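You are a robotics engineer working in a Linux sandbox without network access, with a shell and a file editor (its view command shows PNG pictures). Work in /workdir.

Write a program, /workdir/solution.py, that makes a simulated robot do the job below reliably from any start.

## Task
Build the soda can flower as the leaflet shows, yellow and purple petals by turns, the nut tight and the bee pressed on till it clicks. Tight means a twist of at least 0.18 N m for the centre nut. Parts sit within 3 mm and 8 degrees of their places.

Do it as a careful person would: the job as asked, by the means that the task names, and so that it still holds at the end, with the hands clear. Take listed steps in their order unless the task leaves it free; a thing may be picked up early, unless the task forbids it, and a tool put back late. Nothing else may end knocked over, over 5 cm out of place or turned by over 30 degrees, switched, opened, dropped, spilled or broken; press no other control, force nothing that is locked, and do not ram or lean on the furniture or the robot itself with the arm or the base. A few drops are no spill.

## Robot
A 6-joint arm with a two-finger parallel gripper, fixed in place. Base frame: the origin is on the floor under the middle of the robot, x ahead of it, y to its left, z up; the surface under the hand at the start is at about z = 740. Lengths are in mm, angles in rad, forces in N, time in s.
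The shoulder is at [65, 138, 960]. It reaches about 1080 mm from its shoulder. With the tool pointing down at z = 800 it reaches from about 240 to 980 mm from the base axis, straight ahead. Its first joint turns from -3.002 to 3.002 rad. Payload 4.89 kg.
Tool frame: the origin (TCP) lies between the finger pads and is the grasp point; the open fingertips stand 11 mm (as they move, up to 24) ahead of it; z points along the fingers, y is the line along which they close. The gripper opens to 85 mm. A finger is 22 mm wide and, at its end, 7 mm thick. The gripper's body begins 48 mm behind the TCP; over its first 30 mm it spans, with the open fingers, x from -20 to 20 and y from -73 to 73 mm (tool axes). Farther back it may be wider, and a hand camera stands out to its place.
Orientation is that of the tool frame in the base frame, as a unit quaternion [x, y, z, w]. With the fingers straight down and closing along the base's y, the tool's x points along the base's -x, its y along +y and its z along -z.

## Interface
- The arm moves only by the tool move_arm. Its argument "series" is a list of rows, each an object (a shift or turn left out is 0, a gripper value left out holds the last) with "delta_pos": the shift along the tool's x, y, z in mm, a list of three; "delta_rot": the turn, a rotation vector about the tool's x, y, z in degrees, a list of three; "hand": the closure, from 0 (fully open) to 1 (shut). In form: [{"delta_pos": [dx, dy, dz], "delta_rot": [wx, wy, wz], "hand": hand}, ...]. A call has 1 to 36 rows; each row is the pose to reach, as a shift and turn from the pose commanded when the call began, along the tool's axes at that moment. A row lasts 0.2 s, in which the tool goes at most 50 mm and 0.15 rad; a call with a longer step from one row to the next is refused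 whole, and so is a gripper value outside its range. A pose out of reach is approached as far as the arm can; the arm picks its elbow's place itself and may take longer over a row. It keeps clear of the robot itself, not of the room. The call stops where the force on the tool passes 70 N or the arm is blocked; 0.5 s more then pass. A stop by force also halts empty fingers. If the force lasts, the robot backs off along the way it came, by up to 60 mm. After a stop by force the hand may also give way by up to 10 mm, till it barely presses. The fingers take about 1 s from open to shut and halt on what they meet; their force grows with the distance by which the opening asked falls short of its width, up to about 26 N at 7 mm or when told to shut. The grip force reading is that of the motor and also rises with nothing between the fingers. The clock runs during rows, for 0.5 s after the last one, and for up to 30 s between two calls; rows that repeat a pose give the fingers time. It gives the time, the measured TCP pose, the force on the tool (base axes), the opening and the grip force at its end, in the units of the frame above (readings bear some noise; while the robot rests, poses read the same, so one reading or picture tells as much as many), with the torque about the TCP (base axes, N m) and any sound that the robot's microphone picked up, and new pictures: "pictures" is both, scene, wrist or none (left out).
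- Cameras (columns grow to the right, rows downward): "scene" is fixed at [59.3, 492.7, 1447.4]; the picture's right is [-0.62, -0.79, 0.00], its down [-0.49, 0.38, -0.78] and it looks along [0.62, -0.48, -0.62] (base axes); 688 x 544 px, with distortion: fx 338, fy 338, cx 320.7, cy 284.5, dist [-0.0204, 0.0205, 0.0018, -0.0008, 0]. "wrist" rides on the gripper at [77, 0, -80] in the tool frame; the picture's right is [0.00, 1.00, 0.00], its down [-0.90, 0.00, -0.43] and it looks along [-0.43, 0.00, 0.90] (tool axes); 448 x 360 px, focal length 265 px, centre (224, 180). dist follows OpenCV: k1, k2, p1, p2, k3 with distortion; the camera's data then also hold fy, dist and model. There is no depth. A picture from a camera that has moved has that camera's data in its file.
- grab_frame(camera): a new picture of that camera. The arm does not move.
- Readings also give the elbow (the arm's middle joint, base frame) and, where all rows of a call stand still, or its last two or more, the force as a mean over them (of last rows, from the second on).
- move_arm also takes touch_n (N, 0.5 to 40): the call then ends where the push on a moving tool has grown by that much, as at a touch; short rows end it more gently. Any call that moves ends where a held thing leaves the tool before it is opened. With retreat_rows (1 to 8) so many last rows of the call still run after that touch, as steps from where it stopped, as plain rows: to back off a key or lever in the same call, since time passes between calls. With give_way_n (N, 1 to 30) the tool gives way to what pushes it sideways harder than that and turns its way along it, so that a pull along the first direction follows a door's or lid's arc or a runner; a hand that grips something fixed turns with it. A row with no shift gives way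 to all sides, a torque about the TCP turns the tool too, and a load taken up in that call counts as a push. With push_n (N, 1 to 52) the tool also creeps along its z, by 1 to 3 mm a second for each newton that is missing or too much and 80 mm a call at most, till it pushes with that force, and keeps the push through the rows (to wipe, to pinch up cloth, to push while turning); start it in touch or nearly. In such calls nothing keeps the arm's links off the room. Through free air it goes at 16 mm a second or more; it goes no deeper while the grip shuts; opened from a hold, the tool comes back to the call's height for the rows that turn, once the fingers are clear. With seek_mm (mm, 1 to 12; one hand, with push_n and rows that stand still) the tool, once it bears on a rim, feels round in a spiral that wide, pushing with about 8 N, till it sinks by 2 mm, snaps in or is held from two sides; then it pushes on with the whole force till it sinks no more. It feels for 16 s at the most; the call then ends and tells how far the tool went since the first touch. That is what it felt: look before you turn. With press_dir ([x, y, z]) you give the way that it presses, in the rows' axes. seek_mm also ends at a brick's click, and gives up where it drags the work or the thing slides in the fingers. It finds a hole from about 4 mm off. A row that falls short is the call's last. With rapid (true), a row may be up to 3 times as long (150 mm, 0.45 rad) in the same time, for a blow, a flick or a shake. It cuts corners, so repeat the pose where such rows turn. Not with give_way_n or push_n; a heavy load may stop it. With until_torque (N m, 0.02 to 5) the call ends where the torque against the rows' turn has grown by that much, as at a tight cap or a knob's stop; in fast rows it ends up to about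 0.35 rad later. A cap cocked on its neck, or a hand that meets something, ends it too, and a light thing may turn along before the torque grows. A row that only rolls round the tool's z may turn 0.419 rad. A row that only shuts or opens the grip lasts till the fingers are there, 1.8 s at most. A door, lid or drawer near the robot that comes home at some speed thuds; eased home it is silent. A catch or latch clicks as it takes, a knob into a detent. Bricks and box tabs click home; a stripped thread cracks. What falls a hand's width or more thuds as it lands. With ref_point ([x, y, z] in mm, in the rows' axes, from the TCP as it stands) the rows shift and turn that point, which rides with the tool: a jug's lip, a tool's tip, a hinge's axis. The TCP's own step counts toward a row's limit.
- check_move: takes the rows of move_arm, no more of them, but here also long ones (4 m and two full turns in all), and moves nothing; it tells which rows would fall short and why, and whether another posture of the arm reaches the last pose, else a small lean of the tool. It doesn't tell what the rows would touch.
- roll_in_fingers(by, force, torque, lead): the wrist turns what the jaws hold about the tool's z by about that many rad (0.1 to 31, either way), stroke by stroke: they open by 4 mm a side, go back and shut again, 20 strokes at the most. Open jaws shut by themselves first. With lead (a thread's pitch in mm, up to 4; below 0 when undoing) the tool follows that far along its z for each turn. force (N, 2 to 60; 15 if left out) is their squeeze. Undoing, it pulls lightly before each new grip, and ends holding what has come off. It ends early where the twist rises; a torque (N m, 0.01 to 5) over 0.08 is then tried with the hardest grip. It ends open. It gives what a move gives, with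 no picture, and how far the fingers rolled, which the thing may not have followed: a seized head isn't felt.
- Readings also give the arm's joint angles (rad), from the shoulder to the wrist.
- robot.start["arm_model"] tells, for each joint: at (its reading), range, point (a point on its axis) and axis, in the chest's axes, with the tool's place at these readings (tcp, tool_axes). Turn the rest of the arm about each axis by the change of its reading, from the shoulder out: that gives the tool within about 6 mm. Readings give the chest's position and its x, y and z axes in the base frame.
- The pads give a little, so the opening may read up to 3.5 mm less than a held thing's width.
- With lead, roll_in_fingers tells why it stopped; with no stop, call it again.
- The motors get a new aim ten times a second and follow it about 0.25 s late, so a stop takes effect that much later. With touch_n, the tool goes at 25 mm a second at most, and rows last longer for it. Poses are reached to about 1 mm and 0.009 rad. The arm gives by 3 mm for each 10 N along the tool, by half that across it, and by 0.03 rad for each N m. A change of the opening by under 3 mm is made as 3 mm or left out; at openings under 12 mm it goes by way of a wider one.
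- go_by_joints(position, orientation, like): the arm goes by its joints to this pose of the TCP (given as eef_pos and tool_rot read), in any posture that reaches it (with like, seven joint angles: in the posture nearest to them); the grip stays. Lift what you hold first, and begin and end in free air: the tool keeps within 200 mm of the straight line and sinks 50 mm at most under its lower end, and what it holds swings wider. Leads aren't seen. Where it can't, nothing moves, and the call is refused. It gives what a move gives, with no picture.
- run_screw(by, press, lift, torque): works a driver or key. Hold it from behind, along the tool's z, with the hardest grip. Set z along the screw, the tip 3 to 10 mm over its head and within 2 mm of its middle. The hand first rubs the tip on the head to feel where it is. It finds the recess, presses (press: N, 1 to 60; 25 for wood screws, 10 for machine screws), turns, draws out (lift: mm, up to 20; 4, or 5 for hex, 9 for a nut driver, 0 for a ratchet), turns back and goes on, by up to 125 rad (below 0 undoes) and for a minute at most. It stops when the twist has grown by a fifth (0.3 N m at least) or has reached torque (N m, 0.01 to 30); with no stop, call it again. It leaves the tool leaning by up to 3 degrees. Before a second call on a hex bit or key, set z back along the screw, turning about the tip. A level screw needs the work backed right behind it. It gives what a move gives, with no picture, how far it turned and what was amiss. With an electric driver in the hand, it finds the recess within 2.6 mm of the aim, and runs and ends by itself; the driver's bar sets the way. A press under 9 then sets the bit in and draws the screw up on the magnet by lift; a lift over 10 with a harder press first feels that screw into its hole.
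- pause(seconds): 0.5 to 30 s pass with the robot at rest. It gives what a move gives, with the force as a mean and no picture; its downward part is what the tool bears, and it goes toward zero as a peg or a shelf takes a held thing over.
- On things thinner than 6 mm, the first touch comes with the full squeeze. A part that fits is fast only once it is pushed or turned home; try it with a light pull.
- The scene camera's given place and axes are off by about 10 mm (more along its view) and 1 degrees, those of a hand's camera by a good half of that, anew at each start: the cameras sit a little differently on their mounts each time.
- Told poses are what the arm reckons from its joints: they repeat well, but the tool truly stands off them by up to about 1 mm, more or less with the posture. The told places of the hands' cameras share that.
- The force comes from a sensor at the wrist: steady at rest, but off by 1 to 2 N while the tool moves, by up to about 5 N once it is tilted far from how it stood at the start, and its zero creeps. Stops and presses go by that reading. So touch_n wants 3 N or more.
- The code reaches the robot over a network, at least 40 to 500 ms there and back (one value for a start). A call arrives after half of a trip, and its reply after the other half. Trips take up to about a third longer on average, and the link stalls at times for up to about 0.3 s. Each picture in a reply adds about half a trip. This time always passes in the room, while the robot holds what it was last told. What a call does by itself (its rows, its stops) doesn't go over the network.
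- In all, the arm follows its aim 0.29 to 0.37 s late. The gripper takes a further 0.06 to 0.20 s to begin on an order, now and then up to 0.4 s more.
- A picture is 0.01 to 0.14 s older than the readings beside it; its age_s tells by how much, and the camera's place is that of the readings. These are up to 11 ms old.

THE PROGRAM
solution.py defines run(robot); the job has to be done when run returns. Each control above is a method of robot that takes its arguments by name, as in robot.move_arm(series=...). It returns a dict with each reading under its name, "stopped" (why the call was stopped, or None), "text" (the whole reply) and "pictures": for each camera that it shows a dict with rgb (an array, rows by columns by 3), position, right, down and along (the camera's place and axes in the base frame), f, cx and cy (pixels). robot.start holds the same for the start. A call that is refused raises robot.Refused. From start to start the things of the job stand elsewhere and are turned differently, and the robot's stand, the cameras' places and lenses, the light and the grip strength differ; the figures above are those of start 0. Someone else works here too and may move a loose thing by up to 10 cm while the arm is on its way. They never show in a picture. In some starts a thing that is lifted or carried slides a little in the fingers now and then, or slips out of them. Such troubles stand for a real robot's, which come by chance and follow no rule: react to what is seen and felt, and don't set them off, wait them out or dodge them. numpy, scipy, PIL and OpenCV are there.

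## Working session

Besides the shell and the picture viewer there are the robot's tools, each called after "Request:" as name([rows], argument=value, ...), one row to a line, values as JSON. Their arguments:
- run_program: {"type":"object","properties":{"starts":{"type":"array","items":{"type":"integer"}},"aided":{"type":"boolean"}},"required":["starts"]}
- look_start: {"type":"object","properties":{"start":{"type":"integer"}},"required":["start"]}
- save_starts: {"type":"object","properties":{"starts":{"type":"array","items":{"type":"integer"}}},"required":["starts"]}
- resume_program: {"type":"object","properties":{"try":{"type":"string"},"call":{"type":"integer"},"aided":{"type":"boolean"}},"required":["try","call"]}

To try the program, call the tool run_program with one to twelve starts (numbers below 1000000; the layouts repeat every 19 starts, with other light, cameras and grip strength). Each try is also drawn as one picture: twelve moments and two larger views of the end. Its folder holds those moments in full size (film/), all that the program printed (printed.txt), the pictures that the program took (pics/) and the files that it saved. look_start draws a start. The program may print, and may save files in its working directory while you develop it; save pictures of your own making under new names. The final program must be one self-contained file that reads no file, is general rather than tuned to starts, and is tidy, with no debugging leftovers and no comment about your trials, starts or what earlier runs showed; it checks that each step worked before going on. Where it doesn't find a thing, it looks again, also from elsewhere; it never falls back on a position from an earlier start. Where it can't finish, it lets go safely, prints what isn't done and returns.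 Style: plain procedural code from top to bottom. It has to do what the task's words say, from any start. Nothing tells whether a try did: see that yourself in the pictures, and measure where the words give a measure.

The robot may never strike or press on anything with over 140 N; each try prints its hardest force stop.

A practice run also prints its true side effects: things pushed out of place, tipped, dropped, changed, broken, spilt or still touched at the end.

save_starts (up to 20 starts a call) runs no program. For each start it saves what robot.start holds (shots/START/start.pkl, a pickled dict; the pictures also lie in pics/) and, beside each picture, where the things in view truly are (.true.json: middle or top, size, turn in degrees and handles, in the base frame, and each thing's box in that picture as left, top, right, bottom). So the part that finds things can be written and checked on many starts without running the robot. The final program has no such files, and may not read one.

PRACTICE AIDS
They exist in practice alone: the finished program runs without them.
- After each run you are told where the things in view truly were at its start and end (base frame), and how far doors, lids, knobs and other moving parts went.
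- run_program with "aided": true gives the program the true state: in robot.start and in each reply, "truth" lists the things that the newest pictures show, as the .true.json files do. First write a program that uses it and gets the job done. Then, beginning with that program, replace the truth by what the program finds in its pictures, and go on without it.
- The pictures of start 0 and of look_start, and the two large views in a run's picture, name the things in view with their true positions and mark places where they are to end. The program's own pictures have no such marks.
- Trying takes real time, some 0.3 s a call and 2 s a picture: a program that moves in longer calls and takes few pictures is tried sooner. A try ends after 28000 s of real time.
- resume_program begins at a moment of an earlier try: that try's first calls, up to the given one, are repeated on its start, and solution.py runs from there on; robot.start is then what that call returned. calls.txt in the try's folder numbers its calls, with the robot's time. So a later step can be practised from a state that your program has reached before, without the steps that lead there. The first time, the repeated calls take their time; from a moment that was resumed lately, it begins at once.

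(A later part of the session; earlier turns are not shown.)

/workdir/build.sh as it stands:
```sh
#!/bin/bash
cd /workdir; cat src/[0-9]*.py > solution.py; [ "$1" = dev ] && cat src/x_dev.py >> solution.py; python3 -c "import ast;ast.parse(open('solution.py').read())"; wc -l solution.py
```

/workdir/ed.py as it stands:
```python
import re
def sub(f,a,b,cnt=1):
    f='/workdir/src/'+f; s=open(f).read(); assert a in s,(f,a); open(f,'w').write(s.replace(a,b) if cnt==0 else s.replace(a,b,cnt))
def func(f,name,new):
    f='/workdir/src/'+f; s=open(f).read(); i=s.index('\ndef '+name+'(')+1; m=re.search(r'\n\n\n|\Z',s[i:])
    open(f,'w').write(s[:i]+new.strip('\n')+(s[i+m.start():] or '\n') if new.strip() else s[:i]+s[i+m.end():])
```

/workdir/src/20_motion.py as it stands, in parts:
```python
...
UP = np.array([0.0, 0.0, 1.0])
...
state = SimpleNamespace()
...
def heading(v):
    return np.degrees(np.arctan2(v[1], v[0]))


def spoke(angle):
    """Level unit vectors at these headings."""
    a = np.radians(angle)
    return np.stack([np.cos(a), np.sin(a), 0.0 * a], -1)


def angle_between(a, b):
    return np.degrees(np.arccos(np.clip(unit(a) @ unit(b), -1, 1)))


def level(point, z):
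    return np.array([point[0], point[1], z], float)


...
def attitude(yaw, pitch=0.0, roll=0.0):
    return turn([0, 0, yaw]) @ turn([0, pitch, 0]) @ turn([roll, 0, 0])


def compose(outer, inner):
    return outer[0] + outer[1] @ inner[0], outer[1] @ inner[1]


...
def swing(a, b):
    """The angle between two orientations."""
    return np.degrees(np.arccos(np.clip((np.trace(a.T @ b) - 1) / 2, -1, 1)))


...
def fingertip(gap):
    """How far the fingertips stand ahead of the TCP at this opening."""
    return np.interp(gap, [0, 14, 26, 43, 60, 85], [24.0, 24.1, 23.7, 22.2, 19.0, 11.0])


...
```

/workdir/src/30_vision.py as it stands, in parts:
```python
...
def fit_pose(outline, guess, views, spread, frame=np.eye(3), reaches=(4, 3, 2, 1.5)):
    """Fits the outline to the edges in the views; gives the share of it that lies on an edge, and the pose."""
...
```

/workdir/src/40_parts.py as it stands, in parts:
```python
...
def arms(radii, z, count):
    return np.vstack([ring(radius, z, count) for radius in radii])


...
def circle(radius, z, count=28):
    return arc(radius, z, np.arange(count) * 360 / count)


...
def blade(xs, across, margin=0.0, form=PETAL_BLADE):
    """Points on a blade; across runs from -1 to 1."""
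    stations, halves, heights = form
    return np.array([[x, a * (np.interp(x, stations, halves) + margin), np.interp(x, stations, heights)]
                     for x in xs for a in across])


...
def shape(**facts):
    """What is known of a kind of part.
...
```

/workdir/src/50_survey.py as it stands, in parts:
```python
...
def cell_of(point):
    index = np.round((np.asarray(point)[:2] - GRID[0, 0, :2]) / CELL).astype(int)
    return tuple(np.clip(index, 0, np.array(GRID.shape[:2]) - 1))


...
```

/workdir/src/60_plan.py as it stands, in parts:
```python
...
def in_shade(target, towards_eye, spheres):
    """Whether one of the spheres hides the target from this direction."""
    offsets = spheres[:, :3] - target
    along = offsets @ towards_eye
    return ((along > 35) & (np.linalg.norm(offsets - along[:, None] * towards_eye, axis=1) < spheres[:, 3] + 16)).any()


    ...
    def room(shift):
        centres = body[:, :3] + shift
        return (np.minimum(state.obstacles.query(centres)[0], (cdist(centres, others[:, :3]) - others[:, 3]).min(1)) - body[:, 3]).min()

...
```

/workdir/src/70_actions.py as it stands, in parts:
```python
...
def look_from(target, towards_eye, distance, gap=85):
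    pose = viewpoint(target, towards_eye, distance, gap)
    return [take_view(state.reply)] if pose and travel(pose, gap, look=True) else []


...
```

```bash
cd /workdir && for s in 40_parts.py:165 40_parts.py:261 40_parts.py:263 40_parts.py:280 50_survey.py:125 60_plan.py:155 60_plan.py:222 60_plan.py:235 60_plan.py:324 70_actions.py:243 70_actions.py:244 70_actions.py:290; do f=${s%%:*}; n=${s##*:}; echo "== $s"; sed -n "$((n-1)),$((n+1))p" src/$f; done
```

```text
== 40_parts.py:165
    across = unit(np.cross(sight, UP))
    return tuple(start + curve[:, :2] @ [across, np.cross(sight, across)] * radii for start, curve in zip((middle, 0), circle(1, 0, count)))

== 40_parts.py:261
        outline=stand_outline, seeds=[("clay", 50, 11000, 20000)], period=0,
        bulk=[(*point, 14) for z, rim in ((14, 44), (40, 52)) for point in arms((25, rim), z, 20)] + [(0, 0, z, 5) for z in range(60, 191, 10)]),
}
== 40_parts.py:263
}
PETAL = dict(period=360, width=12.7, bulk=[(0, 0, 9, 8), (0, 0, -6, 6)] + [(*point, 6) for point in blade(range(16, 68, 10), (-0.6, 0.6))],
             hull=np.vstack([blade(PETAL_BLADE[0], (-1, 1)), ring(KNOB_RADIUS, 0), ring(KNOB_RADIUS, KNOB_HEIGHT),
== 40_parts.py:280
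    sure=0.35, opening=19, turns=[(UP, 9.5)], leans=(8, 5, 2), tips=-5.2,
    downs=[(abs(roll / 3) ** 3, 20 - abs(roll) / 2, roll) for roll in (-13, -9, -5, 5, 9, 13)] + [(200, -13.6, roll) for roll in (-90, 90)])
SHAPES["petal on edge"] = shape(
== 50_survey.py:125
    """A petal that lies anyhow with its knob among the points, if the views show one; known are the feet of the other petals."""
    turns = np.array([attitude(yaw, pitch, roll) for yaw in range(0, 360, 6) for pitch in range(-62, 50, 8) for roll in range(-170, 180, 20)])
    fits = []
== 60_plan.py:155
            back = -R @ CAMERA_AXES[:, 2]
            penalty = angle_between(back, towards_eye) + 0.04 * swing(R, state.aim[1]) + 70 * (target[2] < 790 and in_shade(target, back, spheres))
            options += [(penalty + 0.15 * extra, (target + (distance + extra) * back - R @ CAMERA_AT, R)) for extra in (0, 50, 110)]
== 60_plan.py:222
            point = edge * back + (shape.tips + 22 * np.sin(lean)) * up + 11 * wide
            grips += [(3 * rank + 40 * (1 - s), (point - fingertip(shape.width) * z, np.column_stack([s * wide, np.cross(z, s * wide), z])))
                      for s in (-1, 1)]
== 60_plan.py:235
            tip = blade([x], [side])[0] + 9 * z
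            grips += [((abs(x - 42) + abs(lean)) / 3, (tip - fingertip(0) * z, np.column_stack([np.cross(y, z), y, z]))) for y in (normal, -normal)]
    return grips
== 60_plan.py:324
        for length in (30, 60, 100):
            if min(room(s * way) for s in range(10, length + 1, 10)) > min(0, room(0 * way)) - 3 and inland[cell_of(part.pose[0] + length * way)]:
                penalty = cramped[cell_of(part.pose[0] + length * way)] + behind / 3
== 70_actions.py:243
    """Whether the views show the petal at this seat too high or askew."""
    guesses = [compose(seat, (z * UP, attitude(0, pitch))) for z, pitch in ((0, 2), (4, 10), (7, 18), (2, -6), (3, -14), (5, -22), (7, -30))]
    share, pose = max((fit_pose(petal_outline, guess, views, [0.5, 0.5, 2, 1.5, 4, 2], seat[1]) for guess in guesses), key=lambda fit: fit[0])
== 70_actions.py:244
    guesses = [compose(seat, (z * UP, attitude(0, pitch))) for z, pitch in ((0, 2), (4, 10), (7, 18), (2, -6), (3, -14), (5, -22), (7, -30))]
    share, pose = max((fit_pose(petal_outline, guess, views, [0.5, 0.5, 2, 1.5, 4, 2], seat[1]) for guess in guesses), key=lambda fit: fit[0])
    return share < 0.4 or pose[0][2] - seat[0][2] > 2.6 or swing(pose[1], seat[1]) > 7.5
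== 70_actions.py:290
    def look(sides, lean, distance):
        return [view for side in sides for view in look_from(level(state.stand, height), UP - lean * spoke(heading(state.stand) + side), distance)]
```

```bash
cd /workdir && cp -r src src_bak_k && python3 - <<'E'
from ed import sub
sub('40_parts.py',"""    return tuple(start + curve[:, :2] @ [across, np.cross(sight, across)] * radii for start, curve in zip((middle, 0), circle(1, 0, count)))""",
"""    return tuple(start + curve[:, :2] @ [across, np.cross(sight, across)] * radii
                 for start, curve in zip((middle, 0), circle(1, 0, count)))""")
sub('40_parts.py',"""for point in arms((25, rim), z, 20)] + [(0, 0, z, 5) for z in range(60, 191, 10)]),""",
"""for point in arms((25, rim), z, 20)]
        + [(0, 0, z, 5) for z in range(60, 191, 10)]),""")
sub('40_parts.py',"""PETAL = dict(period=360, width=12.7, bulk=""","""PETAL = dict(period=360, width=12.7,
             bulk=""")
sub('40_parts.py',"""for roll in (-13, -9, -5, 5, 9, 13)] + [(200, -13.6, roll) for roll in (-90, 90)])""",
"""for roll in (-13, -9, -5, 5, 9, 13)]
    + [(200, -13.6, roll) for roll in (-90, 90)])""")
sub('50_survey.py',"""    turns = np.array([attitude(yaw, pitch, roll) for yaw in range(0, 360, 6) for pitch in range(-62, 50, 8) for roll in range(-170, 180, 20)])""",
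"""    turns = np.array([attitude(yaw, pitch, roll)
                      for yaw in range(0, 360, 6) for pitch in range(-62, 50, 8) for roll in range(-170, 180, 20)])""")
sub('60_plan.py',"""            penalty = angle_between(back, towards_eye) + 0.04 * swing(R, state.aim[1]) + 70 * (target[2] < 790 and in_shade(target, back, spheres))""",
"""            penalty = (angle_between(back, towards_eye) + 0.04 * swing(R, state.aim[1])
                       + 70 * (target[2] < 790 and in_shade(target, back, spheres)))""")
sub('60_plan.py',"""            grips += [(3 * rank + 40 * (1 - s), (point - fingertip(shape.width) * z, np.column_stack([s * wide, np.cross(z, s * wide), z])))
                      for s in (-1, 1)]""",
"""            tcp = point - fingertip(shape.width) * z
            grips += [(3 * rank + 40 * (1 - s), (tcp, np.column_stack([s * wide, np.cross(z, s * wide), z]))) for s in (-1, 1)]""")
sub('60_plan.py',"""            tip = blade([x], [side])[0] + 9 * z
            grips += [((abs(x - 42) + abs(lean)) / 3, (tip - fingertip(0) * z, np.column_stack([np.cross(y, z), y, z]))) for y in (normal, -normal)]""",
"""            tcp = blade([x], [side])[0] + 9 * z - fingertip(0) * z
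            grips += [((abs(x - 42) + abs(lean)) / 3, (tcp, np.column_stack([np.cross(y, z), y, z]))) for y in (normal, -normal)]""")
sub('60_plan.py',"""            if min(room(s * way) for s in range(10, length + 1, 10)) > min(0, room(0 * way)) - 3 and inland[cell_of(part.pose[0] + length * way)]:
                penalty = cramped[cell_of(part.pose[0] + length * way)] + behind / 3""",
"""            end = cell_of(part.pose[0] + length * way)
            if min(room(s * way) for s in range(10, length + 1, 10)) > min(0, room(0 * way)) - 3 and inland[end]:
                penalty = cramped[end] + behind / 3""")
sub('70_actions.py',"""    guesses = [compose(seat, (z * UP, attitude(0, pitch))) for z, pitch in ((0, 2), (4, 10), (7, 18), (2, -6), (3, -14), (5, -22), (7, -30))]
    share, pose = max((fit_pose(petal_outline, guess, views, [0.5, 0.5, 2, 1.5, 4, 2], seat[1]) for guess in guesses), key=lambda fit: fit[0])""",
"""    guesses = [compose(seat, (z * UP, attitude(0, pitch)))
               for z, pitch in ((0, 2), (4, 10), (7, 18), (2, -6), (3, -14), (5, -22), (7, -30))]
    fits = [fit_pose(petal_outline, guess, views, [0.5, 0.5, 2, 1.5, 4, 2], seat[1]) for guess in guesses]
    share, pose = max(fits, key=lambda fit: fit[0])""")
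sub('70_actions.py',"""        return [view for side in sides for view in look_from(level(state.stand, height), UP - lean * spoke(heading(state.stand) + side), distance)]""",
"""        return [view for side in sides
                for view in look_from(level(state.stand, height), UP - lean * spoke(heading(state.stand) + side), distance)]""")
E
./build.sh; awk 'length>138 {print FILENAME": "FNR": "length}' src/[1-8]*.py; diff -r src_bak_k src | grep -c '^[<>]'; sed -n 305,345p src/60_plan.py
```

```text
2115 solution.py
40
        on_its_side = TUMBLED.get(part.kind) == PETALS and pose[1][2, 2] < 0.7
        return -1 if room > 0 and on_its_side and choose_grip(SimpleNamespace(kind="petal on its side", pose=pose))[1] > 40 else room

    return roomiest(options, room_of)[0]


def pushes_for(part):
    """The ways in which the part can slide to a better place: a penalty, where the fingertips begin, and their stroke."""
    body, others, cramped = spheres_of(part.kind, part.pose), scenery(part), elbow_room(part)[0]
    inland, pushes = morph(state.table.top, cv2.MORPH_ERODE, 40), []

    def room(shift):
        centres = body[:, :3] + shift
        return (np.minimum(state.obstacles.query(centres)[0], (cdist(centres, others[:, :3]) - others[:, 3]).min(1)) - body[:, 3]).min()

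    for way in spoke(np.arange(0, 360, 20)):
        offsets = body[:, :3] - part.pose[0]
        in_lane = abs(offsets @ np.cross(UP, way)) < body[:, 3] + 12
        behind = max([8.0, *(body[:, 3] - offsets @ way)[in_lane]]) + 14
        for length in (30, 60, 100):
            end = cell_of(part.pose[0] + length * way)
            if min(room(s * way) for s in range(10, length + 1, 10)) > min(0, room(0 * way)) - 3 and inland[end]:
                penalty = cramped[end] + behind / 3
                pushes.append((penalty, level(part.pose[0] - behind * way, TABLE_Z), (length + min(behind, 30) - 8) * way))
    return pushes


def choose_push(part):
    """The best tool pose from which shut fingers can push the part into the open, and their stroke."""
    options, spheres, others = [], scenery(), scenery(part)
    leaning = [(lean, turn(lean * spoke(side + 90)) @ downward(yaw + side))
               for lean in (20, 28, 35, 42, 48, 57) for side in range(0, 360, 15) for yaw in range(0, 360, 90)]
    for penalty, start, stroke in pushes_for(part):
        for lean, R in [(0, downward(yaw + heading(stroke))) for yaw in range(0, 360, 90)] + leaning:
            tool = start + (3 + 11 * np.sin(np.radians(lean))) * UP - fingertip(0) * R[:, 2], R
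            options.append((penalty + lean / 3, (tool, stroke)))

    def room_of(push):
        tool, stroke = push
        room = -1 if failures_near(tool, 20) else clearance(tool, 0, spheres)
        return room if room < 0 else min(*[clearance(backed(tool, distance), 0, spheres) for distance in (20, 45, 70)],
```

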